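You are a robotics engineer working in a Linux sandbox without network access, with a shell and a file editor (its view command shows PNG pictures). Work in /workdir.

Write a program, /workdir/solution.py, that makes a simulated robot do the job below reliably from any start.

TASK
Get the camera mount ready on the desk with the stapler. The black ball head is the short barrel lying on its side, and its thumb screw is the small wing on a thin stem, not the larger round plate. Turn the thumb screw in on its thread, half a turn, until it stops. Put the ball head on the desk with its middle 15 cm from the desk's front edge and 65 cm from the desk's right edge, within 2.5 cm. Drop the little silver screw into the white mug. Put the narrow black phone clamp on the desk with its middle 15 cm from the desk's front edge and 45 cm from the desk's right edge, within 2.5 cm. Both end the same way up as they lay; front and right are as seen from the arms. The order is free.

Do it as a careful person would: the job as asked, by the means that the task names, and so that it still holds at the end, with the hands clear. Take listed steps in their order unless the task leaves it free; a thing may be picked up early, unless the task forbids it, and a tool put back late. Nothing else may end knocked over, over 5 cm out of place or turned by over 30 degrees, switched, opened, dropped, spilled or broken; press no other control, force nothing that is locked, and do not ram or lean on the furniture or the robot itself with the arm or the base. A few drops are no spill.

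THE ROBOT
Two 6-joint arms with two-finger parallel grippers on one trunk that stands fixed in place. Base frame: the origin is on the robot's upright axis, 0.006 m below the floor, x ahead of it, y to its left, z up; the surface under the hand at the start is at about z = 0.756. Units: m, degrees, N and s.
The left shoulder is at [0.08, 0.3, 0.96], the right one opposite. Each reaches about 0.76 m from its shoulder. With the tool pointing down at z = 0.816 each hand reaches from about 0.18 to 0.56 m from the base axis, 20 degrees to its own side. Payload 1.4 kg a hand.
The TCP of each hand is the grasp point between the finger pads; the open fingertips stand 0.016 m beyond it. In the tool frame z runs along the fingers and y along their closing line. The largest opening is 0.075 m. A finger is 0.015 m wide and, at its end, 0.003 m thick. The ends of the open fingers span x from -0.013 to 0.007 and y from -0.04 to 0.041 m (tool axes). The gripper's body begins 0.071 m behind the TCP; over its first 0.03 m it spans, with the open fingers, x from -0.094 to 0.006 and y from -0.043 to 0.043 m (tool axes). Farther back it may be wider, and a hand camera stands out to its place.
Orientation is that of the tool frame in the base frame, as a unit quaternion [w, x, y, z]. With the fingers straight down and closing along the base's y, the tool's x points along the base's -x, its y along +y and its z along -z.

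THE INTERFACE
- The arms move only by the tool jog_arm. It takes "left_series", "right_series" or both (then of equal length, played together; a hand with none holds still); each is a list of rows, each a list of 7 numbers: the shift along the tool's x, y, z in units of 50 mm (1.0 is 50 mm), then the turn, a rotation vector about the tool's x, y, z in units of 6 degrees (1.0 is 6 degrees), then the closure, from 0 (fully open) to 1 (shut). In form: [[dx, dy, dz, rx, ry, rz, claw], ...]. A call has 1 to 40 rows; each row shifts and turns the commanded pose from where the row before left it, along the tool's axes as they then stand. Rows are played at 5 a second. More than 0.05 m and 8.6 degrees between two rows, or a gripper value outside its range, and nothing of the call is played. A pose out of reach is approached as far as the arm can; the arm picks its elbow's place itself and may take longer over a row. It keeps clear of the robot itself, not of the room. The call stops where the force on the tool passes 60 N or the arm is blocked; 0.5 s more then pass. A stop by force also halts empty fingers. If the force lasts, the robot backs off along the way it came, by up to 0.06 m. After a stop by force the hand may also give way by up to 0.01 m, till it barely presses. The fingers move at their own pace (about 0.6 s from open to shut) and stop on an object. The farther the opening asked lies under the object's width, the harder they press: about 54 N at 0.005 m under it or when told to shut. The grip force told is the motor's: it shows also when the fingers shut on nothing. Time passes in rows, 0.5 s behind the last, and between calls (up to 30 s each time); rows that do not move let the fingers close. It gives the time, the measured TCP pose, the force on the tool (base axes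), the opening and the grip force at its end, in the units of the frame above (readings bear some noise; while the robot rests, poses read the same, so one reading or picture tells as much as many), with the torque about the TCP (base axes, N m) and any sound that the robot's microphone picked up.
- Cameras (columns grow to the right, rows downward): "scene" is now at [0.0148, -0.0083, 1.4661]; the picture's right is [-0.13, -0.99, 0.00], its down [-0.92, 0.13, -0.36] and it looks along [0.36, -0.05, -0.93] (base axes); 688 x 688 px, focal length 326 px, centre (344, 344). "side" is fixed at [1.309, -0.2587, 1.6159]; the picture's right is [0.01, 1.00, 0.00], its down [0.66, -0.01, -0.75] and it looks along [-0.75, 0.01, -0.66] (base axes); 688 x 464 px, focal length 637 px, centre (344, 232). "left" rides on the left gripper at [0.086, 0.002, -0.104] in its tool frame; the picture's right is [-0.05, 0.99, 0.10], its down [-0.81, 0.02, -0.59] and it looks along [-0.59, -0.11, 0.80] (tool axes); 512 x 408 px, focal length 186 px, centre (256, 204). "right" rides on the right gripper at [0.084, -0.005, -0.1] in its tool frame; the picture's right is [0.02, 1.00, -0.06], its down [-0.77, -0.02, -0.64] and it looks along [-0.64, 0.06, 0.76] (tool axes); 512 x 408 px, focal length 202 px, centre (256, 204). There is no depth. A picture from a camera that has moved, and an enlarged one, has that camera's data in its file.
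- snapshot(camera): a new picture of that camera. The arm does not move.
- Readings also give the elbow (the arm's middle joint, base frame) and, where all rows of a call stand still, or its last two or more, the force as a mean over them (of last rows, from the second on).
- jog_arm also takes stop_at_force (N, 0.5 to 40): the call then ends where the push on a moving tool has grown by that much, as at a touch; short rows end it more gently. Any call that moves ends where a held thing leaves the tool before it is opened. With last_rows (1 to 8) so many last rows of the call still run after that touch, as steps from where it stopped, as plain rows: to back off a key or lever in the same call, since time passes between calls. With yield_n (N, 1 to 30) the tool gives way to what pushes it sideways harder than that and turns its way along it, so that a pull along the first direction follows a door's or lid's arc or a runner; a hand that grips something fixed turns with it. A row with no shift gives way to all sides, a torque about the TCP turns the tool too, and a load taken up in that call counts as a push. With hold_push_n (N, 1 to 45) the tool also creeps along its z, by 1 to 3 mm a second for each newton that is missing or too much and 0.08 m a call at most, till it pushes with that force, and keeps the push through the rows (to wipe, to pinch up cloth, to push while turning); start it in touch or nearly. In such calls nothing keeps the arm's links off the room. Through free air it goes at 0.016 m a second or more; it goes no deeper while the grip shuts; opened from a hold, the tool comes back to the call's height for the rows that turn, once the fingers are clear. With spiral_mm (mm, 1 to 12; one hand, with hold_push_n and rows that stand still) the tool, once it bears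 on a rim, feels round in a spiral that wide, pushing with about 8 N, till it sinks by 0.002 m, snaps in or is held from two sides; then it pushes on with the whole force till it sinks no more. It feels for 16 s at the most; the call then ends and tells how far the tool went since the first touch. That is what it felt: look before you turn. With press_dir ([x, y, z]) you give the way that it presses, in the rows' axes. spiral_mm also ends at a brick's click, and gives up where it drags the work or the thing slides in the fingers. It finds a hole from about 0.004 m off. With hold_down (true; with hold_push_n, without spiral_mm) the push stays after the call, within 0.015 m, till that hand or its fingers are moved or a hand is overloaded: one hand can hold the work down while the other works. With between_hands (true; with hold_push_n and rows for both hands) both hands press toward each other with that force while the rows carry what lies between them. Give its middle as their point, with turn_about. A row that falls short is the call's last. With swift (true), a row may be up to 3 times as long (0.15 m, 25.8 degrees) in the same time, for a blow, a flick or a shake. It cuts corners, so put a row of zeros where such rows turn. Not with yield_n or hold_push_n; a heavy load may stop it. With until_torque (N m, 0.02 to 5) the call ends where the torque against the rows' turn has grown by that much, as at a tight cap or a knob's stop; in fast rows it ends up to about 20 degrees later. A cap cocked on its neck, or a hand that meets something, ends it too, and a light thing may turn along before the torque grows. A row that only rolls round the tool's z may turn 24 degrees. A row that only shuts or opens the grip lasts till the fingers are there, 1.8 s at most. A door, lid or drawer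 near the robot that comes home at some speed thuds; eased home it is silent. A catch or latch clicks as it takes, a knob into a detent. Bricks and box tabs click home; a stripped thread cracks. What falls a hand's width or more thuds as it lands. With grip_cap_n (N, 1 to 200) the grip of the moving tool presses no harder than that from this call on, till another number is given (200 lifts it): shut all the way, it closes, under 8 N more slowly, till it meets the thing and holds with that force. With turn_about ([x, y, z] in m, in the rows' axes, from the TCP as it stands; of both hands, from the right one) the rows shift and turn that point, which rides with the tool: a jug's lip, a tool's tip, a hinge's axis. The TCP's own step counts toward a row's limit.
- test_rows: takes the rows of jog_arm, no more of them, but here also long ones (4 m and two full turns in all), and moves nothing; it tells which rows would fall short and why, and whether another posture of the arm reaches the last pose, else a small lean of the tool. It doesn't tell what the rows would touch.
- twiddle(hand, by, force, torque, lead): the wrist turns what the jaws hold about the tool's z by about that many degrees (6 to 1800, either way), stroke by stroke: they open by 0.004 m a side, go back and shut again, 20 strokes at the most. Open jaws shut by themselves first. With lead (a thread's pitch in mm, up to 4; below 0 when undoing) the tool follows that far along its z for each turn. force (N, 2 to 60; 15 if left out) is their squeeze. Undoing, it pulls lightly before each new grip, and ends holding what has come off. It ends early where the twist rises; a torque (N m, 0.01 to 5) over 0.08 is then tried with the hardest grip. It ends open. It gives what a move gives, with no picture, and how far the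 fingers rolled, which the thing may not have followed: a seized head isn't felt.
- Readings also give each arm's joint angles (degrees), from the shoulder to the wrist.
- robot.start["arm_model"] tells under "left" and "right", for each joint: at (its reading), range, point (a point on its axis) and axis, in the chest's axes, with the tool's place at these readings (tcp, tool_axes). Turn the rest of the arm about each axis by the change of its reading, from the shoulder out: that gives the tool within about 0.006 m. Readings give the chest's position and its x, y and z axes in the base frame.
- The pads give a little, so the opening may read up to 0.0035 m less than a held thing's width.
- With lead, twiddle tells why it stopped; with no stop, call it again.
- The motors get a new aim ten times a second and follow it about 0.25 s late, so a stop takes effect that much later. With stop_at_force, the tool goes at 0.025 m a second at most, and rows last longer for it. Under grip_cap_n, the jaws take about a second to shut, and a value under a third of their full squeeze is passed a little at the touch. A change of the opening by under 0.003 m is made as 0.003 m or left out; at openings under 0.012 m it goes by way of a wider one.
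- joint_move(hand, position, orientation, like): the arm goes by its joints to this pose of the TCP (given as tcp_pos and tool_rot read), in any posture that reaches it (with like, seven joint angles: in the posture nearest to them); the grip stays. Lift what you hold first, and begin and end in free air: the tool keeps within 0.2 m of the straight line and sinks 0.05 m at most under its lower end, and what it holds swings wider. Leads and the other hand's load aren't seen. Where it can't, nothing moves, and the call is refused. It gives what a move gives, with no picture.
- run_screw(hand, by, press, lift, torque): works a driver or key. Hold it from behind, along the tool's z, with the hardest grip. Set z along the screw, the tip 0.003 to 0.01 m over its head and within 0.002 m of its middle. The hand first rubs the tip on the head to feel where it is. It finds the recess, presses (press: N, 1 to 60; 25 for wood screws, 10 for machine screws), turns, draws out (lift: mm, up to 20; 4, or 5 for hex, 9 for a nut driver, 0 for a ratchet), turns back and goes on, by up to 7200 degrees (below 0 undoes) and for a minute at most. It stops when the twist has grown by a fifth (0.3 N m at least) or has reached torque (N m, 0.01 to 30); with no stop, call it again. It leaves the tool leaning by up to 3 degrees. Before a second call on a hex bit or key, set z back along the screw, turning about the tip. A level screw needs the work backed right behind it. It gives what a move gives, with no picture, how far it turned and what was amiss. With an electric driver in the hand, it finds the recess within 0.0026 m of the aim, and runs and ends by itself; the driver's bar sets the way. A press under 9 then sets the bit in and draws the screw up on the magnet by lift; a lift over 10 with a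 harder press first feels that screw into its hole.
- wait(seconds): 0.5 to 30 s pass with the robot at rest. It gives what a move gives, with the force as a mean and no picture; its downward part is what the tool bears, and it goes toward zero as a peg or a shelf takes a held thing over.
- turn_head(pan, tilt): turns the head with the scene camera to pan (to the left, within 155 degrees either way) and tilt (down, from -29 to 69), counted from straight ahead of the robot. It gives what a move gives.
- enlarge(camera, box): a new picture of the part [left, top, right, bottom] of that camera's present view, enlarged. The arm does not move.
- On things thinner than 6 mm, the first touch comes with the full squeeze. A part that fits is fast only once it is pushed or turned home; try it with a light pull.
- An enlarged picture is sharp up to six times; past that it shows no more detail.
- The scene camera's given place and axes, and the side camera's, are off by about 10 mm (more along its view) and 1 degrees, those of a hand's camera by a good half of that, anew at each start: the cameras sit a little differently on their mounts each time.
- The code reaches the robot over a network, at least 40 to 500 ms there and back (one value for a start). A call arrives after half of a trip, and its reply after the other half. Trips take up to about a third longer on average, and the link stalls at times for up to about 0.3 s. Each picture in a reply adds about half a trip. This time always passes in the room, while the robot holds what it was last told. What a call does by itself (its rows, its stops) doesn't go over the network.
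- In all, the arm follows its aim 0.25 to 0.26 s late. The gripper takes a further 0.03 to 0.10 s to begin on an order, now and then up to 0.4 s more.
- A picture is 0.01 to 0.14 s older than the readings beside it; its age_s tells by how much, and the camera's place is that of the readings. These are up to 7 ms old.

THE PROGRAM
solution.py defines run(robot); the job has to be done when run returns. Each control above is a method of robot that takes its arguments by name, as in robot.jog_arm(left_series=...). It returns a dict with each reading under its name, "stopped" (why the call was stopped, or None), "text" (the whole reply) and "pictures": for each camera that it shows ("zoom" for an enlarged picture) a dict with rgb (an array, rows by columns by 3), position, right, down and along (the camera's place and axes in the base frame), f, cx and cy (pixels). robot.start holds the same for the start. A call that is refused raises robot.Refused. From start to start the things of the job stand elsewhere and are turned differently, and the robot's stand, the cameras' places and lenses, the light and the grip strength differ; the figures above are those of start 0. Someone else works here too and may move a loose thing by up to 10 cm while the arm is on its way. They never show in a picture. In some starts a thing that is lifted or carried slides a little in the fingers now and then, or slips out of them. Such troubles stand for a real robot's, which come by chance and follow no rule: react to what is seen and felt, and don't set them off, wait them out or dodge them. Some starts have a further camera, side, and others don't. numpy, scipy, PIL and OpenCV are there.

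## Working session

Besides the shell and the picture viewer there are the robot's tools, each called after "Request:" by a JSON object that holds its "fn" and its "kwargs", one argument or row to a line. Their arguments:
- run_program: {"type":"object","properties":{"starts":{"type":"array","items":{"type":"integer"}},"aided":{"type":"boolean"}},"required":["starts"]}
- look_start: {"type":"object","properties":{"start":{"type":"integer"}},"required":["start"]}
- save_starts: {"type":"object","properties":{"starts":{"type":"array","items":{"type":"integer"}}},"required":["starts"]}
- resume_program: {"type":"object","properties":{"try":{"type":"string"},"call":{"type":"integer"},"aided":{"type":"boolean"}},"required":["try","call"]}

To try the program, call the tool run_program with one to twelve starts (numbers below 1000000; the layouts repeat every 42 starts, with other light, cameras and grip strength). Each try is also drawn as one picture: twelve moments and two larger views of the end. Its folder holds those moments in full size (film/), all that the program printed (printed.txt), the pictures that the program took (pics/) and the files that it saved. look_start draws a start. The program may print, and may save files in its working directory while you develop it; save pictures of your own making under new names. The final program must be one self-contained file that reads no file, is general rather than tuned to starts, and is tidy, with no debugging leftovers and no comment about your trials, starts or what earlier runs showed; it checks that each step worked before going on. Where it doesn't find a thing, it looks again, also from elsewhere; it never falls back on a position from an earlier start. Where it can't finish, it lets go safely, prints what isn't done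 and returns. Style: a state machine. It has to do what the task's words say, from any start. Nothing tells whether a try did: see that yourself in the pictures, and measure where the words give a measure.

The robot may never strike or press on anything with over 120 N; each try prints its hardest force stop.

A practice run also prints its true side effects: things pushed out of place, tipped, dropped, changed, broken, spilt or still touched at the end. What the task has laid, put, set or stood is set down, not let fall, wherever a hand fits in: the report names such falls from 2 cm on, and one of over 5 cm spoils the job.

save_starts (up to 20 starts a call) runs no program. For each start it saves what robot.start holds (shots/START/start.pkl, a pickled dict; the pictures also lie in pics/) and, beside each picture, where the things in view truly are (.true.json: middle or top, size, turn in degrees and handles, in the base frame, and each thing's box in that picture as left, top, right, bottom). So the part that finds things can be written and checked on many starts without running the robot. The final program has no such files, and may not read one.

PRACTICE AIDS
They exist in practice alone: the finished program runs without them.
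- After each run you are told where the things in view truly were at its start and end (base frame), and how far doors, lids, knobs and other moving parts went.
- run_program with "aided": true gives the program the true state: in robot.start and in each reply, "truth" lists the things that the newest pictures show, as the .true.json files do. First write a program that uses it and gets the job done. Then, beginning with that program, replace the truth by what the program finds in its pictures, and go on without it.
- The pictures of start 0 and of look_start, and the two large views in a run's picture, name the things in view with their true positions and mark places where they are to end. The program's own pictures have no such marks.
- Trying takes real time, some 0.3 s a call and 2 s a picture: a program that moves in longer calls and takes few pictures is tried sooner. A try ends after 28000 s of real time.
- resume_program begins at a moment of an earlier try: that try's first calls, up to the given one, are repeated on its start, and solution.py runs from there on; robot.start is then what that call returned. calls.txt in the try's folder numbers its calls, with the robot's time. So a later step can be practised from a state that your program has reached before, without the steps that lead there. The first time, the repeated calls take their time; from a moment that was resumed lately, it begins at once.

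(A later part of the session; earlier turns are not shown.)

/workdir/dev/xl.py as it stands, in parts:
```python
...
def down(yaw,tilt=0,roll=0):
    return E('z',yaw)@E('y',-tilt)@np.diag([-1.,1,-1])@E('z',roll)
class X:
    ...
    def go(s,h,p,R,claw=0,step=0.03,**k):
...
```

```bash
cd /workdir && cat src/30_pictures.py src/40_kinematics.py dev/lib.py dev/xl.py solution.py
```

```text
# --------------------------------------------------------------------------- pictures

def camera_pose(picture):
    axes = np.stack([picture[k] for k in ("right", "down", "along")], 1)
    return pose(picture["position"], Rotation.from_matrix(axes).as_matrix())


class View:
    """A picture with its pinhole camera; T takes camera axes to the base frame."""

    def __init__(self, picture, T):
        self.rgb = np.asarray(picture["rgb"])
        self.grey = self.rgb.astype(np.float32).mean(2)
        self.f = float(picture["f"])
        self.centre = np.array([picture["cx"], picture["cy"]], float) - 0.5
        self.size = np.array(self.grey.shape[::-1])
        self.T = T
        self.eye = T[:3, 3]

    def depth(self, points):
        return (np.asarray(points, float) - self.eye) @ self.T[:3, 2]

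    def project(self, points):
        p = (np.asarray(points, float) - self.eye) @ self.T[:3, :3]
        return self.centre + self.f * p[..., :2] / np.maximum(p[..., 2:], 0.005)

    def rays(self, pixels):
        p = (np.asarray(pixels, float) - self.centre) / self.f
        return unit(np.concatenate([p, np.ones_like(p[..., :1])], -1) @ self.T[:3, :3].T)

    def on_plane(self, pixels, z):
        d = self.rays(pixels)
        return self.eye + d * (z - self.eye[2]) / np.minimum(d[..., 2:], -1e-3)

    def shows(self, pixels, margin=0):
        return np.all((pixels >= margin) & (pixels <= self.size - 1 - margin), -1)


def sample(image, pixels):
    """Interpolated values of an image at an array of pixel places."""
    return ndimage.map_coordinates(image, [pixels[..., 1], pixels[..., 0]], order=1, mode="nearest")


def silhouette(view, parts, grow=0):
    """Mask of convex parts as the view would show them."""
    mask = np.zeros(view.grey.shape, np.uint8)
    for part in parts:
        corners = np.clip(view.project(part), -20000, 20000)
        cv2.fillConvexPoly(mask, cv2.convexHull(np.round(corners * 8).astype(np.int32)), 1, shift=3)
    if grow and mask.any():
        return cv2.distanceTransform(1 - mask, cv2.DIST_L2, 3) <= grow
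    return mask > 0


def outline(corners, spacing):
    """Points on the common outline of convex parts, each as (corner, next corner, share), with outward normals."""
    hulls, first = [], 0
    for px in corners:
        i = cv2.convexHull(px.astype(np.float32), returnPoints=False)[:, 0]
        j = np.roll(i, -1)
        edge = px[j] - px[i]
        normal = unit(edge[:, ::-1] * [1, -1])
        normal *= np.sign(np.sum(normal * (px[i] - px[i].mean(0))))
        hulls.append((i + first, j + first, px[i], edge, normal))
        first += len(px)
    found = []
    for k, (i, j, start, edge, normal) in enumerate(hulls):
        length = np.linalg.norm(edge, axis=1)
        ends = np.cumsum(length)
        along = np.arange(spacing / 2, ends[-1], max(spacing, ends[-1] / 600))
        e = np.searchsorted(ends, along)
        share = 1 - (ends[e] - along) / length[e]
        points = start[e] + share[:, None] * edge[e]
        free = np.ones(len(e), bool)
        for m, other in enumerate(hulls):
            if m != k:
                free &= (points @ other[4].T - np.sum(other[2] * other[4], 1)).max(1) > 1.0
        found.append((i[e][free], j[e][free], share[free], normal[e][free], np.full(free.sum(), k)))
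    return [np.concatenate(column) for column in zip(*found)]


def find_edges(grey, points, normals, reach, polarity):
    """Offset along each normal to the nearest clear edge (dark inside for polarity 1, any for 0), and its strength."""
    steps = np.arange(-math.ceil(reach) - 2, math.ceil(reach) + 3.0)
    profile = sample(grey, points[:, None] + steps[:, None] * normals[:, None])
    slope = profile[:, 2:] - profile[:, :-2]
    slope = slope * polarity if polarity else np.abs(slope)
    steps = steps[1:-1]
    peak = (slope[:, 1:-1] >= slope[:, :-2]) & (slope[:, 1:-1] >= slope[:, 2:])
    merit = peak * slope[:, 1:-1] * np.exp(-0.5 * (steps[1:-1] / reach) ** 2)
    best, rows = merit.argmax(1) + 1, np.arange(len(points))
    a, b, c = slope[rows, best - 1], slope[rows, best], slope[rows, best + 1]
    fine = np.clip(0.5 * (a - c) / np.minimum(a - 2 * b + c, -1e-6), -0.5, 0.5)
    return steps[best] + fine, np.where(merit.max(1) > 0, b, 0)


Fit = namedtuple("Fit", "values quality spread")


def fit_outline(view, build, start, spread, reach, hidden=None, polarity=1, contrast=6.0, prior=None):
    """Moves the values of build(values) -> convex parts until their outline lies on the picture's edges.

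    spread tells how far each value may be expected to lie from prior (or start); reach is in pixels.
    The quality is the share of the visible outline that ends on an edge.
    """
    values, spread = np.array(start, float), np.array(spread, float)
    prior = values.copy() if prior is None else np.array(prior, float)
    grey = cv2.GaussianBlur(view.grey, (0, 0), 0.9)
    result = Fit(values, 0.0, spread)
    for width in np.concatenate([np.geomspace(max(reach, 3), 3, 9), [3, 3, 3]]):
        corners = [view.project(part) for part in build(values)]
        i, j, share, normals, _ = outline(corners, 3.0)
        flat = np.vstack(corners)
        points = flat[i] + share[:, None] * (flat[j] - flat[i])
        seen = view.shows(points, 3)
        if hidden is not None:
            seen[seen] = ~hidden[points[seen, 1].astype(int), points[seen, 0].astype(int)]
        if seen.sum() < 12:
            return Fit(values, 0.0, spread)
        i, j, share, normals, points = i[seen], j[seen], share[seen, None], normals[seen], points[seen]
        offset, strength = find_edges(grey, points, normals, width, polarity)
        J = np.empty((len(points), len(values)))
        for k, step in enumerate(np.diag(spread * 1e-3)):
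            move = (view.project(np.vstack(build(values + step))) - flat) / 1e-3
            J[:, k] = np.sum((move[i] + share * (move[j] - move[i])) * normals, 1)
        trust = np.clip(strength / contrast - 0.5, 0, 1) / (1.0 + width / 3) ** 2
        change = np.zeros(len(values))
        for _ in range(4):
            weight = trust / (1 + ((offset - J @ change) / (width / 3)) ** 2)
            H = J.T @ (J * weight[:, None]) + np.eye(len(values))
            change = np.linalg.solve(H, J.T @ (weight * offset) + (prior - values) / spread)
        values = values + change * spread
        on_edge = (np.abs(offset - J @ change) < 1.5) & (strength > contrast)
        result = Fit(values, float(on_edge.mean()), spread * np.sqrt(np.diag(np.linalg.inv(H))))
    return result


# --------------------------------------------------------------------------- reach and clearance

DOWN = np.diag([-1.0, 1.0, -1.0])
Posture = namedtuple("Posture", "angles slack wrist knuckle elbow")


def wrist_rotation(swing, pitch, lean=0.0, roll=0.0):
    """Tool rotation: pitched forward from straight down in the arm's plane, leaned out of it, then rolled."""
    return rot("z", swing) @ rot("y", -pitch) @ rot("x", lean) @ DOWN @ rot("z", roll)


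class Linkage:
    """Closed-form inverse kinematics of one arm, from the robot's own arm model."""

    def __init__(self, model, chest):
        point, at = np.array(model["point"]) + chest, np.array(model["at"])
        axes, tcp = np.array(model["tool_axes"]), np.array(model["tcp"]) + chest
        wrist = point[6] + axes[2] * ((point[5] - point[6]) @ axes[2])
        upper, fore = point[3] - point[1], point[4] - point[3]
        self.base = np.array([point[0, 0], point[0, 1], point[1, 2]])
        self.offset = np.linalg.norm(point[1] - self.base)
        self.upper, self.fore = np.linalg.norm(upper), np.linalg.norm(fore)
        self.neck = np.linalg.norm(wrist - point[4])
        self.wrist_in_tool = axes @ (wrist - tcp)
        self.crook = at[3] - math.degrees(math.acos(unit(upper) @ unit(fore)))
        self.limits = np.array(model["range"])[[1, 3, 4, 5, 6]]

    def solve(self, poses):
        """Postures for tool poses; slack is the least room left to a limit, in mm of reach or in degrees."""
        x, y, z, p = (poses[:, :3, k] for k in range(4))
        wrist = p + poses[:, :3, :3] @ self.wrist_in_tool
        out = unit((wrist - self.base) * [1, 1, 0])
        pitch = np.arctan2(np.sum(z * out, 1), -z[:, 2])
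        lean = np.arcsin(np.clip(np.sum(z * np.cross(UP, out), 1), -1, 1))
        sin, cos = np.sin(pitch)[:, None], np.cos(pitch)[:, None]
        unrolled = -cos * out - sin * UP
        roll = np.arctan2(-np.sum(y * unrolled, 1), np.sum(x * unrolled, 1))
        knuckle = wrist - self.neck * (sin * out - cos * UP)
        r, h = np.sum((knuckle - self.base) * out, 1) - self.offset, knuckle[:, 2] - self.base[2]
        span = np.hypot(r, h)
        bend = np.arccos(np.clip((span ** 2 - self.upper ** 2 - self.fore ** 2) / (2 * self.upper * self.fore), -1, 1))
        lift = np.arctan2(r, h) - np.arctan2(self.fore * np.sin(bend), self.upper + self.fore * np.cos(bend))
        elbow = self.base + out * (self.offset + self.upper * np.sin(lift))[:, None]
        elbow[:, 2] += self.upper * np.cos(lift)
        angles = np.degrees(np.stack([np.arctan2(out[:, 1], out[:, 0]), pitch, lean, roll], 1))
        joints = np.degrees(np.stack([lift, bend, np.pi - pitch - lift - bend, np.pi / 2 + lean, roll], 1))
        joints += [0, self.crook, -self.crook, 0, 0]
        room = np.minimum(joints - self.limits[:, 0], self.limits[:, 1] - joints) - [0, 0, 0, 10, 0]
        slack = np.minimum.reduce([room.min(1), 1000 * (self.upper + self.fore - span), 115 - np.abs(angles[:, 0])])
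        return Posture(angles, slack, wrist, knuckle, elbow)


class Block:
    """An upright obstacle: a rectangle with rounded corners, solid up to a height."""

    def __init__(self, centre, turn, half, top, radius=0.0):
        self.centre, self.axes = np.array(centre[:2], float), rot("z", turn)[:2, :2]
        self.half, self.top, self.radius = np.array(half, float), top, radius

    def beside(self, points):
        q = np.abs((points[..., :2] - self.centre) @ self.axes) - self.half
        a, b = q[..., 0], q[..., 1]
        return np.hypot(np.maximum(a, 0), np.maximum(b, 0)) + np.minimum(np.maximum(a, b), 0) - self.radius

    def distance(self, points):
        a, b = self.beside(points), points[..., 2] - self.top
        return np.hypot(np.maximum(a, 0), np.maximum(b, 0)) + np.minimum(np.maximum(a, b), 0)


def carried(poses, spheres):
    """Spheres that ride with each of the poses, as an array (pose, sphere, x y z radius)."""
    centres = np.einsum("nij,kj->nki", poses[:, :3, :3], spheres[:, :3]) + poses[:, None, :3, 3]
    return np.concatenate([centres, np.broadcast_to(spheres[:, 3:], (len(poses), len(spheres), 1))], 2)


def room_around(spheres, blocks, floor=-1.0):
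    """For each pose, the least distance of its spheres from the blocks and from a level floor."""
    free = spheres[..., 2] - floor
    for block in blocks:
        free = np.minimum(free, block.distance(spheres))
    return (free - spheres[..., 3]).min(1)


import glob,pickle,json,os,sys,time
for _f in sorted(glob.glob('/workdir/src/*.py')): exec(compile(open(_f).read(),_f,'exec'))
np.set_printoptions(precision=4,suppress=True,linewidth=170)
def shot(s): return pickle.load(open(f'/workdir/shots/{s}/start.pkl','rb'))
def truth(s):
    d={}
    for k in (s%42+42,s%42):
      for f in glob.glob(f'/workdir/shots/{k}/pics/*.true.json'):
        for t in json.load(open(f))['things']: d[t['name']]=t
    return d
def draw(view,parts,im=None,col=(0,255,0),k=1,g=0.7):
    if im is None: im=cv2.resize(cv2.cvtColor((255*(view.rgb/255.)**g).astype(np.uint8),cv2.COLOR_RGB2BGR),None,fx=k,fy=k,interpolation=cv2.INTER_CUBIC)
    if not len(parts): return im
    c=[(view.project(p)+.5)*k-.5 for p in parts]; i,j,sh,n,_=outline(c,3.0); f=np.vstack(c); P=f[i]+sh[:,None]*(f[j]-f[i])
    for p in np.round(P).astype(int):
        if 0<=p[0]<im.shape[1] and 0<=p[1]<im.shape[0]: im[p[1],p[0]]=col
    return im
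def grid(ims,cols,out='/tmp/m.png'):
    H=max(i.shape[0] for i in ims); W=max(i.shape[1] for i in ims)
    ims=[np.pad(i,((0,H-i.shape[0]),(0,W-i.shape[1]),(0,0))) for i in ims]
    while len(ims)%cols: ims.append(ims[0]*0)
    cv2.imwrite(out,np.vstack([np.hstack(ims[i:i+cols]) for i in range(0,len(ims),cols)]))
def label(im,t): cv2.putText(im,str(t),(3,14),0,0.5,(0,255,255),1); return im
import numpy as np, os, pickle, sys
from scipy.spatial.transform import Rotation as Rot
def q2R(q): return Rot.from_quat([q[1],q[2],q[3],q[0]]).as_matrix()
def proj(pic,p):
    d=np.array(p)-pic['position']; z=d@pic['along']
    return np.stack([pic['cx']+pic['f']*(d@pic['right'])/z, pic['cy']+pic['f']*(d@pic['down'])/z],-1)
def E(a,d): return Rot.from_euler(a,d,degrees=True).as_matrix()
def down(yaw,tilt=0,roll=0):
    return E('z',yaw)@E('y',-tilt)@np.diag([-1.,1,-1])@E('z',roll)
class X:
    def __init__(s,robot):
        s.robot=robot; st=robot.start; s.last=st
        s.cmd={h:[np.array(st[h+'_tcp_pos']),q2R(st[h+'_tool_rot'])] for h in('left','right')}
        s.log=[]; s.T={}; s.upd(st)
    def upd(s,r):
        if 'truth' in r:
            t=r['truth']; t=t['things'] if isinstance(t,dict) else t
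            s.T.update({x['name']:x for x in t})
        if 'left_tcp_pos' in r: s.last=r
    def go(s,h,p,R,claw=0,step=0.03,**k):
        p0,R0=s.cmd[h]; p=np.array(p,float)
        rv=Rot.from_matrix(R0.T@R).as_rotvec()
        n=int(max(1,np.ceil(np.linalg.norm(p-p0)/step),np.ceil(np.degrees(np.linalg.norm(rv))/7)))
        rows=[]; Rc=R0
        for i in range(n):
            rows.append([*(Rc.T@(p-p0)/n/0.05),*(np.degrees(rv)/n/6),claw]); Rc=Rc@Rot.from_rotvec(rv/n).as_matrix()
        r=s.robot.jog_arm(**{h+'_series':[[float(x) for x in w] for w in rows]},**k)
        s.cmd[h]=[p,R]
        print(h,'cmd',np.round(p,4),'err mm',np.round((np.array(r[h+'_tcp_pos'])-p)*1000,1),'deg',np.round(np.degrees(Rot.from_matrix(q2R(r[h+'_tool_rot'])@R.T).as_rotvec()),1),r[h+'_wrist_force'],r[h+'_gripper_width'],r['stopped'],r['time_s'])
        s.upd(r)
        return r
    def snap(s,cam,tag=''):
        r=s.robot.snapshot(camera=cam); s.upd(r); s.log.append((tag,cam,r['pictures'][cam],{k:v for k,v in s.last.items() if k!='pictures'},dict(s.T))); return r['pictures'][cam]
    def zoom(s,cam,pic,p,half,tag=''):
        u,v=proj(pic,p)
        return s.box(cam,[int(u-half),int(v-half),int(u+half),int(v+half)],tag)
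    def box(s,cam,box,tag=''):
        r=s.robot.enlarge(camera=cam,box=box); s.upd(r)
        s.log.append((tag,cam,r['pictures']['zoom'],{k:v for k,v in s.last.items() if k!='pictures'},dict(s.T)))
        return r['pictures']['zoom']
    def save(s): pickle.dump(s.log,open('log.pkl','wb'))
import sys; sys.path.insert(0,'/workdir/dev')
from xl import *
import xl
xl.print=lambda *a: None
def run(robot):
    x=X(robot)
    for h,s in (('left',1),('right',-1)):
        p,R=x.cmd[h]; x.go(h,[p[0],p[1],1.04],R)
        a0=np.degrees(np.arctan2(p[1]-s*.3,p[0]-.06))
        for a in np.linspace(a0,s*88,4)[1:]:
            x.go(h,[.06+.29*np.cos(np.radians(a)),s*.3+.29*np.sin(np.radians(a)),1.04],down(a,10))
    for pan,tilt in ((-35,60),(0,69),(0,62)):
        x.upd(robot.turn_head(pan=pan,tilt=tilt)); sc=x.snap('scene',f'scene{pan}_{tilt}')
    for n,half in (('camera ball head',57),('phone clamp',57),('mug',57)):
        if n in x.T: x.zoom('scene',sc,x.T[n]['centre'],half,n)
    x.box('scene',[130,200,410,480],'tile'); x.box('scene',[390,200,670,480],'tile')
    if 'furniture screw' in x.T: x.zoom('scene',sc,x.T['furniture screw']['centre'],57,'furniture screw')
    b=np.array(x.T['camera ball head']['centre'])
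    d=b[:2]-[.06,.3]; r=np.linalg.norm(d); a=np.degrees(np.arctan2(d[1],d[0]))
    for aa in np.linspace(88,a,4)[1:]:
        x.go('left',[.06+.29*np.cos(np.radians(aa)),.3+.29*np.sin(np.radians(aa)),1.0],down(aa,10))
    tilt=np.clip((r-.46)/.0042,0,35)
    x.go('left',b+[0,0,.13],down(a,tilt+8))
    for roll,claw in ((0,0),(-75,0.5),(60,0)):
        R=down(a,tilt,roll)
        x.go('left',b+[0,0,.045+.035*abs(R[2,1])]-R[:,0]*[.025,.025,0],R,claw); x.upd(robot.wait(seconds=.6))
        x.box('left',[116,50,396,273],'hand')
    x.save()
```

```bash
cd /workdir && cat dev/feas.py dev/plate.py dev/grid.py dev/summ.py && ls runs/007_start0 runs/007_start0/pics | head -60
```

```text
from lib import *
import itertools
st=shot(0); LK={h:Linkage(st['arm_model'][h],np.array(st['chest position'])) for h in('left','right')}
cam=pose((.083,0,-.101),np.array([[0,-.8,-.6],[1,0,0],[0,-.6,.8]]))
def world(s):
    d=truth(s); dk=d['front right desk']; z=dk['top'][2]; D=pose(dk['top'],rot('z',dk['yaw']+90))@pose((-.29,-.6,0)); yaw=dk['yaw']+90
    fixed=[Block(apply(D,(.61+.2,.585,0)),yaw,(.21,.42),z+.2),Block((.04,0),0,(.125,.44),.85)]+[Block(apply(D,(.6,y,0)),yaw,(.02,.02),z+.055) for y in (.29,.91)]
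    m=d['mug']; u=rot('z',m['yaw'])[:,0]; r=m['size'][1]/2; c=np.array(m['centre'])-u*(m['size'][0]/2-r)
    mug=[Block(c,0,(0,0),z+m['size'][2],r),Block(c+u*(r+.015),m['yaw'],(.015,0),z+m['size'][2]-.008,.007)]
    return d,z,fixed,mug
def cands(C):
    G=[];info=[]
    for (gx,gz,a0,op) in [(0,.003,0,.05),(.031,.012,0,.05),(-.031,.012,0,.05)]+[((gx,gy),.014,90,.03) for gx in(.032,-.032) for gy in (-.009,0,.009)]:
        g=(gx,0,gz) if np.isscalar(gx) else (*gx,gz)
        for fl,mis,th in itertools.product((0,180),(0,-12,12,-24,24),range(-30,56,4)):
            G.append(C@pose(g,wrist_rotation(a0+fl+mis,th))@pose((0,0,-TIP+.002))); info.append((a0,mis,th,op))
    return np.array(G),np.array(info)
for s in range(42):
    d,z,fixed,mug=world(s); t=d['phone clamp']; C=pose([*t['centre'][:2],z],rot('z',t['yaw']+90))@pose((.008,0,0))
    G,info=cands(C); o=f'{s:2d}'
    for h in LK:
        P=LK[h].solve(G); k=P.slack>0
        if not k.any(): continue
        bl,bo=hand_spheres(.045,cam); S1,S2=carried(G[k],bl),carried(G[k],bo)
        r1=np.minimum(room_around(S1,fixed)+.005,room_around(S2,fixed,z)); r2=np.minimum(r1,np.minimum(room_around(S1,mug),room_around(S2,mug)))
        for r in (r1,r2):
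            for mm in (0,24):
                m=np.minimum(r*1000,P.slack[k])-100*(abs(info[k][:,1])>mm); i=m.argmax(); o+=f' | {h[0]} {m[i]:5.1f} {info[k][i][:3].astype(int)}'
    if '|' not in o or min(float(x.split()[1]) for x in o.split('|')[-4:])<22: print(o)
from lib import *
PL=lambda x0,x1,y,z: box((x0,x1),(-y,y),(z,))
def calib(pic,plate,free=False):
    T=camera_pose(pic); v=View(pic,np.eye(4))
    def build(p):
        P=plate*([1+p[6],1,1] if free else 1)
        return [apply(inverse(T@nudge(p)),P)]
    f=fit_outline(v,build,np.zeros(6+free),[.01,.01,.015,.017,.017,.017]+[.05]*free,20,contrast=10)
    return T@nudge(f.values),f
if __name__=='__main__':
    out=[]
    for s in range(60):
        pic=shot(s)['pictures']['scene']
        T,f=calib(pic,PL(-.09,.16,.44,.86),True)
        if shot(s)['head pan, tilt'][1]>58:
            out.append([*(T[:3,3]-pic['position'])*1000,*np.degrees(f.values[3:6]),f.values[6]*250,f.quality])
    out=np.array(out); print(out[:6]); print(np.median(out,0),out.std(0),len(out)); print(f.spread)
import sys,cv2,numpy as np,os
# grid.py cols width files...
cols=int(sys.argv[1]); w=int(sys.argv[2]); ims=[]
for f in sys.argv[3:]:
    im=cv2.imread(f); h=int(im.shape[0]*w/im.shape[1]); im=cv2.resize(im,(w,h),interpolation=cv2.INTER_AREA if w<im.shape[1] else cv2.INTER_CUBIC)
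    g=float(os.environ.get('G',1))
    if g!=1: im=(255*(im/255.)**g).astype(np.uint8)
    cv2.putText(im,(f.split('start')[1].split('/')[0]+':' if 'start' in f else '')+os.path.basename(f)[:-4],(3,14),0,0.5,(0,255,255),1); ims.append(im)
H=max(i.shape[0] for i in ims); ims=[np.pad(i,((0,H-i.shape[0]),(0,0),(0,0))) for i in ims]
while len(ims)%cols: ims.append(ims[0]*0)
cv2.imwrite('/tmp/m.png',np.vstack([np.hstack(ims[i:i+cols]) for i in range(0,len(ims),cols)]))
import json,glob,pickle,sys,os
import numpy as np
def truth(s):
    d={}
    for f in glob.glob(f'/workdir/shots/{s}/pics/*.true.json'):
        for t in json.load(open(f))['things']:
            d[t['name']]=t
    return d
if __name__=='__main__':
  for s in sorted(int(x) for x in os.listdir('/workdir/shots')):
    if not (int(sys.argv[1])<=s<int(sys.argv[2])): continue
    d=truth(s); st=pickle.load(open(f'/workdir/shots/{s}/start.pkl','rb'))
    print('==',s,len(st['pictures']),st['head pan, tilt'],np.round(st['left_tcp_pos'],2),np.round(st['right_tcp_pos'],2), end=' ')
    for n,t in d.items():
        if 'top' in t: print(n,t['top'],t['size'],t['yaw'],end=' ')
    print()
    print('   ',end='')
    for n,t in d.items():
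        if 'size' in t and 'centre' in t: print(n.split()[-1],t['centre'][:2],int(t['yaw']),t['tilt'] or '',end='|')
    t=d.get('ball head thumb screw')
    if t: print(' ts',t['axis'],t['now'],t['shut_open'],end='')
    print()
runs/007_start0:
calls.txt
film
film.png
log.pkl
pics
printed.txt
solution.py

runs/007_start0/pics:
000_left.json
000_left.png
000_right.json
000_right.png
000_scene.json
000_scene.png
000_side.json
000_side.png
012_scene.json
012_scene.png
014_scene.json
014_scene.png
016_scene.json
016_scene.png
017_zoom.json
017_zoom.png
018_zoom.json
018_zoom.png
019_zoom.json
019_zoom.png
020_zoom.json
020_zoom.png
021_zoom.json
021_zoom.png
022_zoom.json
022_zoom.png
030_zoom.json
030_zoom.png
034_zoom.json
034_zoom.png
038_zoom.json
038_zoom.png
```

View /workdir/start0/pics/000_scene.png

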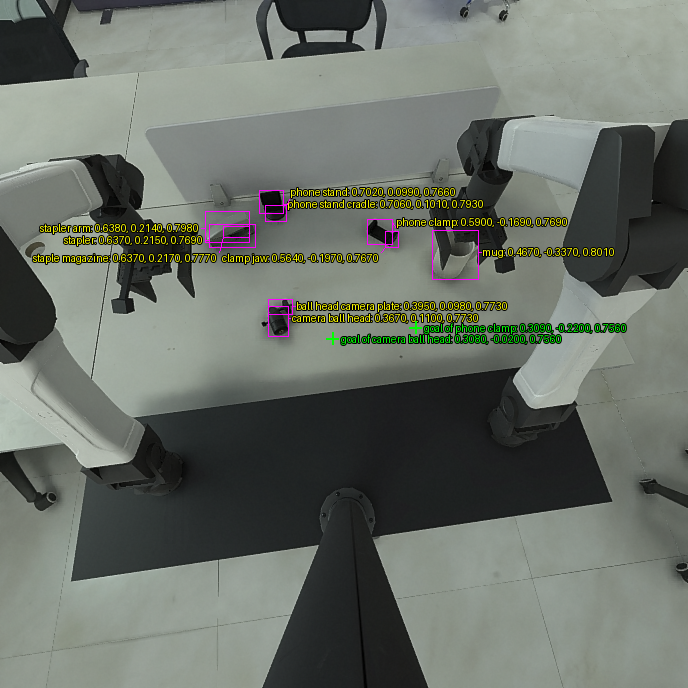

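View /workdir/start0/pics/000_side.png

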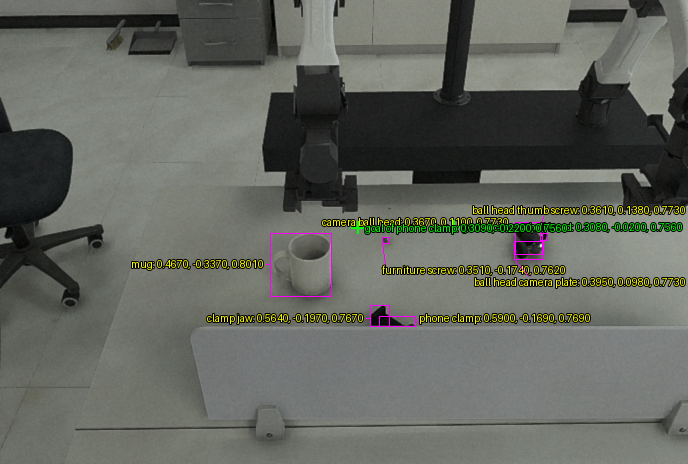

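```bash
cd /workdir && cat > solution.py <<'EOF'
import sys; sys.path.insert(0,'/workdir/dev')
from xl import *
def run(robot):
    x=X(robot); h='left'
    R=down(-20,0)
    r=x.go(h,[.40,.22,.82],R,1); print(r['text'][:1500])
    # touch desk
    r=x.go(h,[.40,.22,.74],R,1,step=.004,stop_at_force=5); print(r['text'][:600])
    def still(n=2,**k):
        r=robot.jog_arm(left_series=[[0,0,0,0,0,0,1]]*n,**k); print('still',r['left_tcp_pos'],r['left_wrist_force'],r['stopped'],r['time_s']); return r
    def dz(d,**k):
        r=robot.jog_arm(left_series=[[0,0,d/.05,0,0,0,1]],**k); print('dz',d,r['left_tcp_pos'],r['left_wrist_force'],r['stopped'],r['time_s']); return r
    print(r['left_tcp_pos']); still()
    dz(-.03); dz(.02)
    for i in range(8): r=dz(.004)
    print(r['text'][:300])
    for i in range(8): dz(-.004)
    dz(-.02)
    t=robot.test_rows(left_series=[[0,0,0,0,0,0,1]]); print(t)
    t=robot.test_rows(left_series=[[0,0,-6,0,0,0,1]]); print(t)
    r=robot.jog_arm(left_series=[[0,0,-1,0,0,0,1]]*6); print(r['left_tcp_pos'],r['text'][:500])
    still()
    dz(.05); dz(.05)
EOF
```

```text
(no output)
```

Request:
{"fn": "run_program", "kwargs": {
  "starts": [0],
  "aided": true
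}}

```text
start 0: the program ran to its end; ended at 26 s after 28 calls; force stops 0; side effects: none; picture: runs/008_start0/film.png
truly, at the start (base frame, m): camera ball head middle [0.367, 0.11, 0.773], turned -73.0 degrees; ball head thumb screw middle [0.361, 0.138, 0.773], turned to 0.0 degrees (shut 0.0, open 180.0); front right desk top [0.449, -0.069, 0.756], turned -90.0 degrees; furniture screw middle [0.351, -0.174, 0.762], turned 146.0 degrees; mug middle [0.467, -0.337, 0.801], turned -85.0 degrees; phone clamp middle [0.59, -0.169, 0.769], turned 137.0 degrees; ball head camera plate middle [0.395, 0.098, 0.773], turned to -0.0 degrees (shut 0.0, open 120.0); clamp jaw middle [0.564, -0.197, 0.767], slid to -0.0 (shut 0.0, open 0.032); stapler arm middle [0.638, 0.214, 0.798], turned to 0.0 degrees (shut 0.0, open 7.0); staple magazine middle [0.637, 0.217, 0.777], turned to -0.0 degrees (shut 0.0, open 6.0); stapler middle [0.637, 0.215, 0.769], turned -76.0 degrees; phone stand cradle middle [0.706, 0.101, 0.793], turned to 0.0 degrees (shut 0.0, open 50.0); phone stand middle [0.702, 0.099, 0.766], turned -87.0 degrees
truly, at the end (base frame, m): camera ball head middle [0.367, 0.11, 0.773], turned -73.0 degrees; ball head thumb screw middle [0.361, 0.138, 0.773], turned to 0.0 degrees (shut 0.0, open 180.0); front right desk top [0.449, -0.069, 0.756], turned -90.0 degrees; furniture screw middle [0.351, -0.174, 0.762], turned 146.0 degrees; mug middle [0.467, -0.337, 0.801], turned -85.0 degrees; phone clamp middle [0.59, -0.169, 0.769], turned 137.0 degrees; ball head camera plate middle [0.395, 0.098, 0.773], turned to -0.0 degrees (shut 0.0, open 120.0); clamp jaw middle [0.564, -0.197, 0.767], slid to -0.0 (shut 0.0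, open 0.032); stapler arm middle [0.638, 0.214, 0.798], turned to 0.0 degrees (shut 0.0, open 7.0); staple magazine middle [0.637, 0.217, 0.777], turned to -0.0 degrees (shut 0.0, open 6.0); stapler middle [0.637, 0.215, 0.769], turned -76.0 degrees; phone stand cradle middle [0.706, 0.101, 0.793], turned to 0.0 degrees (shut 0.0, open 50.0); phone stand middle [0.702, 0.099, 0.766], turned -87.0 degrees
truly, parts that move: ball head thumb screw turns from 0 (shut) to 180 (open) degrees: 0 at the start, 0 to 0 on the way, 0 at the end; ball head camera plate turns from 0 (shut) to 120 (open) degrees: -0 at the start, -0 to -0 on the way, -0 at the end; clamp jaw slides from 0 (shut) to 32 (open) mm: -0 at the start, -0 to -0 on the way, -0 at the end; stapler arm turns from 0 (shut) to 7 (open) degrees: 0 at the start, 0 to 0 on the way, 0 at the end; staple magazine turns from 0 (shut) to 6 (open) degrees: -0 at the start, -0 to -0 on the way, -0 at the end; phone stand cradle turns from 0 (shut) to 50 (open) degrees: 0 at the start, 0 to 0 on the way, 0 at the end
 'top': [0.449, -0.069, 0.756], 'size': [1.16, 0.56], 'yaw': -90.0}, {'name': 'furniture screw', 'centre': [0.351, -0.174, 0.762], 'size': [0.013, 0.012, 0.012], 'yaw': 146.0, 'tilt': 11, 'foot_top_z': [0.754, 0.769]}, {'name': 'mug', 'centre': [0.467, -0.337, 0.801], 'size': [0.111, 0.075, 0.091], 'yaw': -85.0, 'tilt': 0, 'foot_top_z': [0.756, 0.847], 'handles': [[0.472, -0.389, 0.809]]}, {'name': 'phone clamp', 'centre': [0.59, -0.169, 0.769], 'size': [0.034, 0.059, 0.027], 'yaw': 137.0, 'tilt': 0, 'foot_top_z': [0.756, 0.782]}, {'name': 'ball head camera plate', 'centre': [0.395, 0.098, 0.773], 'moves': 'turns', 'axis': [0.0, 0.0, 1.0], 'pivot': [0.389, 0.117, 0.773], 'now': -0.0, 'shut_open': [0.0, 120.0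]}, {'name': 'clamp jaw', 'centre': [0.564, -0.197, 0.767], 'handles': [[0.561, -0.2, 0.774]], 'moves': 'slides', 'axis': [-0.68, -0.73, 0.0], 'now': -0.0, 'shut_open': [0.0, 0.032]}, {'name': 'staple magazine', 'centre': [0.637, 0.217, 0.777], 'moves': 'turns', 'axis': [0.97, 0.24, 0.0], 'pivot': [0.626, 0.261, 0.776], 'now': -0.0, 'shut_open': [0.0, 6.0]}, {'name': 'stapler arm', 'centre': [0.638, 0.214, 0.798], 'handles': [[0.646, 0.18, 0.806]], 'moves': 'turns', 'axis': [0.97, 0.24, 0.0], 'pivot': [0.626, 0.261, 0.776], 'now': 0.0, 'shut_open': [0.0, 7.0]}, {'name': 'stapler', 'centre': [0.637, 0.215, 0.769], 'size': [0.117, 0.032, 0.026], 'yaw': -76.0, 'tilt': 0, 'foot_top_z': [0.756, 0.782]}, {'name': 'phone stand', 'centre': [0.702, 0.099, 0.766], 'size': [0.057, 0.057, 0.021], 'yaw': -87.0, 'tilt': 0, 'foot_top_z': [0.756, 0.777]}, {'name': 'phone stand cradle', 'centre': [0.706, 0.101, 0.793], 'handles': [[0.71, 0.099, 0.814]], 'moves': 'turns', 'axis': [-0.06, 1.0, 0.0], 'pivot': [0.702, 0.099, 0.776], 'now': 0.0, 'shut_open': [0.0, 50.0]}], 'pictures': {}}
[0.3997, 0.2207, 1.0061] time_s: 23.1
left_tcp_pos: [0.3997, 0.2207, 1.0061]
left_tool_rot: [0.007, 0.171, 0.985, -0.001]
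left_wrist_force: [6.4, -0.5, 3.0]
left_torque: [0.01, 0.03, -0.03]
left_gripper_width: 0.0
left_finger_force: 40.2
left_joint angles: [13.8, 27.7, 0.0, 63.8, 87.7, 89.9, -5.9]
left_elbow: [0.199, 0.266, 1.194]
left hand out of reach, approached as far as the arm can: row 5 (row 5: joint 4 at its end (1 is at the shoulder); short by 0.044 m and 0.0 degrees)
right_tcp_pos: [0.3935, -0.2991, 0.8841]
ri
still [0.3997, 0.221, 1.006] [1.3, -0.9, -0.3] None 24.1
dz 0.05 [0.4025, 0.22, 0.956] [7.4, -1.3, 2.3] None 24.9
dz 0.05 [0.405, 0.2189, 0.9132] [2.3, -0.3, 2.2] None 25.6
```

```bash
cd /workdir && cut -c1-420 runs/008_start0/printed.txt | grep -v '^right_\|^chest\|^head\|elbow'
```

```text
left cmd [0.4  0.22 0.82] err mm [ 2.2 -0.1  3.7] deg [-0.1 -0.7  0.3] [-0.5, 1.2, 3.1] 0.0 None 1.4
time_s: 1.4
left_tcp_pos: [0.4022, 0.2199, 0.8237]
left_tool_rot: [0.006, 0.171, 0.985, 0.0]
left_wrist_force: [-0.5, 1.2, 3.1]
left_torque: [-0.01, 0.11, -0.01]
left_gripper_width: 0.0
left_finger_force: 39.6
left_joint angles: [13.9, 34.0, 0.0, 96.8, 48.5, 90.0, -5.8]
left joints allow a turn about the tool's z of: [110.0, -130.0]
left cmd [0.4  0.22 0.74] err mm [ 2.6 -0.4 32.1] deg [-0.2 -0.7  0.3] [-0.1, -0.3, 0.5] 0.0 stopped in row 16 (left hand): the force on the tool changed by as much as was asked; the commanded pose now lies on the row's line, as far along as the tool got 5.2
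time_s: 5.2
left_tcp_pos: [0.4026, 0.2196, 0.7721]
left_tool_rot: [0.006, 0.171, 0.985, -0.001]
left_wrist_force: [-0.1, -0.3, 0.5]
left_torque: [-0.01, 0.01, -0.01]
left_gripper_width: 0.0
left_finger_force: 39.6
left_joint angles: [13.9, 40.0, 0.0, 100.1, 39.3, 89.9, -5.8]
[0.4026, 0.2196, 0.7721]
still [0.4026, 0.2196, 0.7721] [0.1, 0.0, 0.1] None 6.2
dz -0.03 [0.3989, 0.2205, 0.7957] [-0.3, 0.7, -2.6] None 7.0
dz 0.02 [0.408, 0.218, 0.7871] [-3.2, 0.9, 2.2] None 7.8
dz 0.004 [0.4063, 0.2187, 0.7823] [0.5, 0.5, 1.6] None 8.6
dz 0.004 [0.407, 0.2184, 0.7778] [0.0, 0.3, 2.7] None 9.4
dz 0.004 [0.406, 0.2188, 0.7742] [0.6, -0.7, 1.3] None 10.2
dz 0.004 [0.4071, 0.2185, 0.7717] [0.0, 0.7, 3.5] None 10.9
dz 0.004 [0.407, 0.2183, 0.7715] [0.4, -0.3, 3.9] None 11.7
dz 0.004 [0.4071, 0.2186, 0.7714] [-3.2, 0.2, 6.1] None 12.5
dz 0.004 [0.407, 0.2183, 0.7712] [-2.0, 1.4, 8.7] None 13.3
dz 0.004 [0.407, 0.2184, 0.7711] [-1.9, -0.3, 11.1] None 14.1
time_s: 14.1
left_tcp_pos: [0.407, 0.2184, 0.7711]
left_tool_rot: [0.014, 0.171, 0.985, -0.002]
left_wrist_force: [-1.9, -0.3, 11.1]
left_torque: [0.02, -0.03, 0.01]
left_gripper_width: 0.0
left_finger_force: 40.1
left_joint angles: [13.9, 40.1, 0.0, 99.9, 38.4, 89.9, -5.8]
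dz -0.004 [0.4069, 0.2181, 0.7712] [-2.9, 0.4, 9.7] None 14.9
dz -0.004 [0.4075, 0.2193, 0.7715] [1.5, 0.0, 7.5] None 15.7
dz -0.004 [0.407, 0.2188, 0.7716] [0.6, -1.2, 6.2] None 16.4
dz -0.004 [0.407, 0.2188, 0.7718] [0.5, 0.6, 3.7] None 17.2
dz -0.004 [0.4069, 0.2188, 0.7719] [1.3, 0.1, 1.6] None 18.0
dz -0.004 [0.4066, 0.2183, 0.7721] [1.6, -0.7, -1.4] None 18.8
dz -0.004 [0.402, 0.2194, 0.7733] [3.1, -0.9, -3.4] None 19.6
dz -0.004 [0.3998, 0.2204, 0.7756] [1.4, -0.6, -2.4] None 20.4
dz -0.02 [0.4, 0.2206, 0.7959] [-0.2, 0.2, -2.8] None 21.1
{'stopped': None, 'text': 'every row is in reach', 'every row is in reach': '', 'truth': [{'name': 'camera ball head', 'centre': [0.367, 0.11, 0.773], 'size': [0.035, 0.063, 0.035], 'yaw': -73.0, 'tilt': 0, 'foot_top_z': [0.756, 0.791]}, {'name': 'ball head thumb screw', 'centre': [0.361, 0.138, 0.773], 'handles': [[0.36, 0.14, 0.773]], 'moves': 'turns', 'axis': [0.29, -0.96, 0.0], 'pivot': [0.363, 0.13, 0.773], 'now
{'stopped': None, 'text': 'left hand would fall short: row 1 (row 1: joint 4 at its end (1 is at the shoulder); short by 0.092 m and 0.0 degrees; no clear posture reaches the last pose from here; it does with the tool turned by [13.0, -27.0, 0.0] degrees about the base axes)', 'left hand would fall short': 'row 1 (row 1: joint 4 at its end (1 is at the shoulder); short by 0.092 m and 0.0 degrees; no clear posture rea
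[0.3997, 0.2207, 1.0061] time_s: 23.1
left_tcp_pos: [0.3997, 0.2207, 1.0061]
left_tool_rot: [0.007, 0.171, 0.985, -0.001]
left_wrist_force: [6.4, -0.5, 3.0]
left_torque: [0.01, 0.03, -0.03]
left_gripper_width: 0.0
left_finger_force: 40.2
left_joint angles: [13.8, 27.7, 0.0, 63.8, 87.7, 89.9, -5.9]
left hand out of reach, approached as far as the arm can: row 5 (row 5: joint 4 at its end (1 is at the shoulder); short by 0.044 m and 0.0 degrees)
ri
still [0.3997, 0.221, 1.006] [1.3, -0.9, -0.3] None 24.1
dz 0.05 [0.4025, 0.22, 0.956] [7.4, -1.3, 2.3] None 24.9
dz 0.05 [0.405, 0.2189, 0.9132] [2.3, -0.3, 2.2] None 25.6
```

```bash
cd /workdir/dev && python grid.py 3 520 ../shots/{1,5,8,9,10,34}/pics/000_scene.png && python summ.py 0 42 | grep -A1 -E '^== (1|5|8|9|10|34) '
```

```text
== 1 4 [10.5, 53.3] [0.31 0.3  1.03] [ 0.24 -0.13  1.03] front right desk [0.469, -0.132, 0.748] [1.16, 0.56] -93.0 
   head [0.607, 0.064] -101 |screw [0.392, -0.244] 161 11|mug [0.585, -0.299] -100 |clamp [0.892, -0.299] -99 | ts [-0.18, -0.98, 0.0] 0.0 [0.0, 180.0]
--
== 5 4 [14.1, 51.5] [0.39 0.3  0.89] [ 0.4  -0.3   0.88] front right desk [0.498, -0.096, 0.755] [1.16, 0.56] -86.0 
   head [0.603, 0.043] -92 |mug [0.771, -0.278] -164 |clamp [0.954, -0.204] -87 | ts [-0.03, -1.0, 0.0] 0.0 [0.0, 180.0]
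--
== 8 4 [8.7, 56.2] [0.39 0.3  0.89] [ 0.4  -0.3   0.89] front right desk [0.437, -0.168, 0.758] [1.16, 0.56] -95.0 
   head [0.64, 0.004] -78 |screw [0.375, -0.215] -111 11|mug [0.586, -0.281] 34 |clamp [0.849, -0.336] -99 | ts [0.2, -0.98, 0.0] 0.0 [0.0, 180.0]
== 9 4 [12.5, 63.6] [0.31 0.3  1.03] [ 0.29 -0.16  1.03] front right desk [0.484, -0.113, 0.74] [1.16, 0.56] -90.0 
   head [0.595, -0.025] -93 |mug [0.646, -0.222] 72 |clamp [0.918, -0.255] -86 | ts [-0.05, -1.0, 0.0] 0.0 [0.0, 180.0]
== 10 4 [11.5, 43.9] [0.25 0.09 1.03] [ 0.29 -0.17  1.03] front right desk [0.523, -0.113, 0.745] [1.16, 0.56] -94.0 
   head [0.676, -0.005] -98 |mug [0.752, -0.289] 171 |clamp [0.944, -0.289] -95 | ts [-0.13, -0.99, 0.0] 0.0 [0.0, 180.0]
--
== 34 4 [-1.6, 58.3] [0.28 0.19 1.03] [ 0.39 -0.3   0.88] front right desk [0.491, -0.029, 0.743] [1.16, 0.56] -87.0 
   head [0.589, 0.19] -106 |screw [0.467, -0.107] -83 11|mug [0.673, -0.051] -88 |clamp [0.929, -0.14] -86 | ts [-0.28, -0.96, 0.0] 0.0 [0.0, 180.0]
```

View /tmp/m.png

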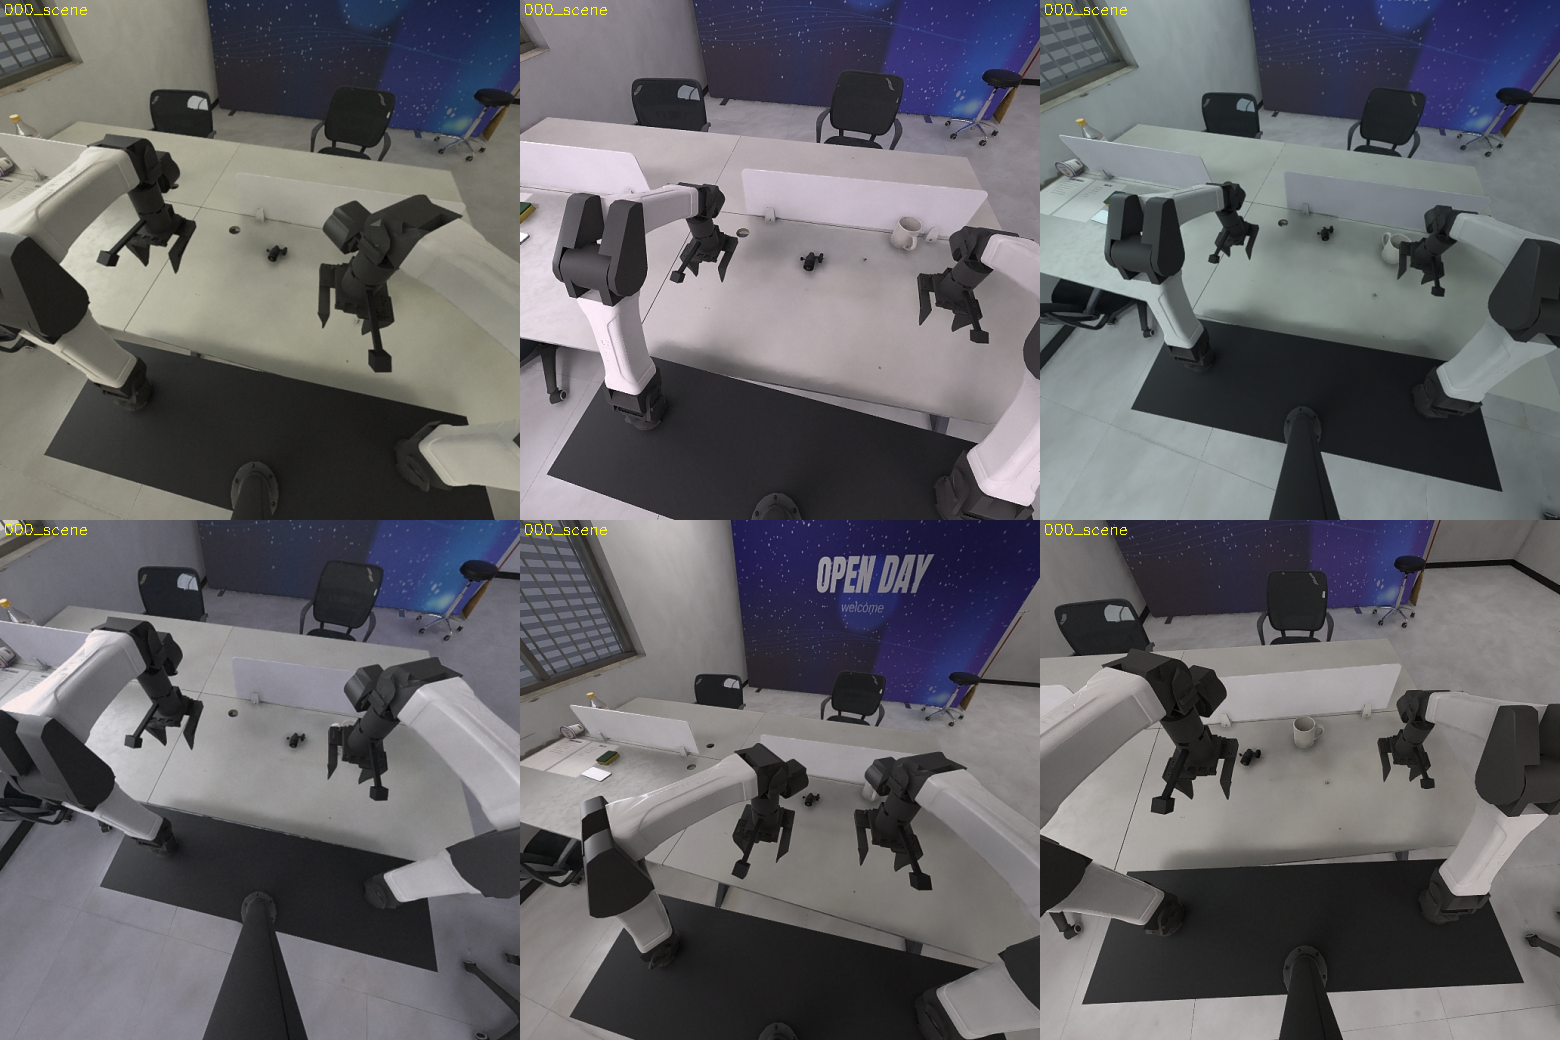

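```bash
cd /workdir && python -c "
import pickle,numpy as np
st=pickle.load(open('shots/0/start.pkl','rb'))
for k,v in st['arm_model']['left'].items(): print(k,np.round(v,4).tolist())
print(list(st.keys()))
" && cat > solution.py <<'EOF'
import sys; sys.path.insert(0,'/workdir/dev')
from xl import *
import xl
xl.print=lambda *a: None
def run(robot):
    x=X(robot); h='left'; rng=np.random.default_rng(0); out=[]
    p,R=x.cmd[h]; x.go(h,[.36,.3,.98],down(0,10))
    for c,R in (([.36,.3,.9],down(0,10)),([.6,.45,.93],down(15,35,40))):
        x.go(h,c,R,1)
        for k in range(6):
            d=rng.normal(size=6); p0,R0=x.cmd[h]; p1=np.array(c)+d[:3]*.012; R1=R@Rot.from_rotvec(d[3:]*.03).as_matrix()
            rv=Rot.from_matrix(R0.T@R1).as_rotvec()
            for t in (.25,.5,.7,.85,.95,1):
                r=x.go(h,p0+(p1-p0)*t,R0@Rot.from_rotvec(rv*t).as_matrix(),1)
                out.append((*x.cmd[h],{k:v for k,v in r.items() if k.startswith(h)}))
    pickle.dump((robot.start['arm_model'],robot.start['chest position'],out),open('log.pkl','wb'))
EOF
```

```text
at [0.22, 26.71, 0.0, 93.39, 60.08, 89.61, -0.22]
range [[-148.0, 173.0], [-88.0, 118.0], [0.0, 0.0], [2.0, 175.0], [-88.0, 88.0], [2.0, 178.0], [-118.0, 118.0]]
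point [[0.06, 0.3, -0.0409], [0.08, 0.2999, 0.0], [0.08, 0.2999, 0.0], [0.1987, 0.2994, 0.2358], [0.4407, 0.2985, 0.1649], [0.48, 0.2984, 0.0908], [0.4404, 0.2983, 0.0556]]
axis [[0.0, 0.0, -1.0], [0.0039, 1.0, 0.0], [0.0, 0.0, 0.0], [0.0039, 1.0, 0.0], [0.0039, 1.0, 0.0], [1.0, -0.0039, -0.003], [0.0031, 0.0068, 1.0]]Traceback (most recent call last):
  File "<string>", line 4, in <module>
    for k,v in st['arm_model']['left'].items(): print(k,np.round(v,4).tolist())
                                                        ~~~~~~~~^^^^^
    return _wrapfunc(a, 'round', decimals=decimals, out=out)
    return _wrapit(obj, method, *args, **kwds)
    result = getattr(arr, method)(*args, **kwds)
numpy._core._exceptions._UFuncOutputCastingError: Cannot cast ufunc 'multiply' output from dtype('float64') to dtype('bool') with casting rule 'same_kind'
```

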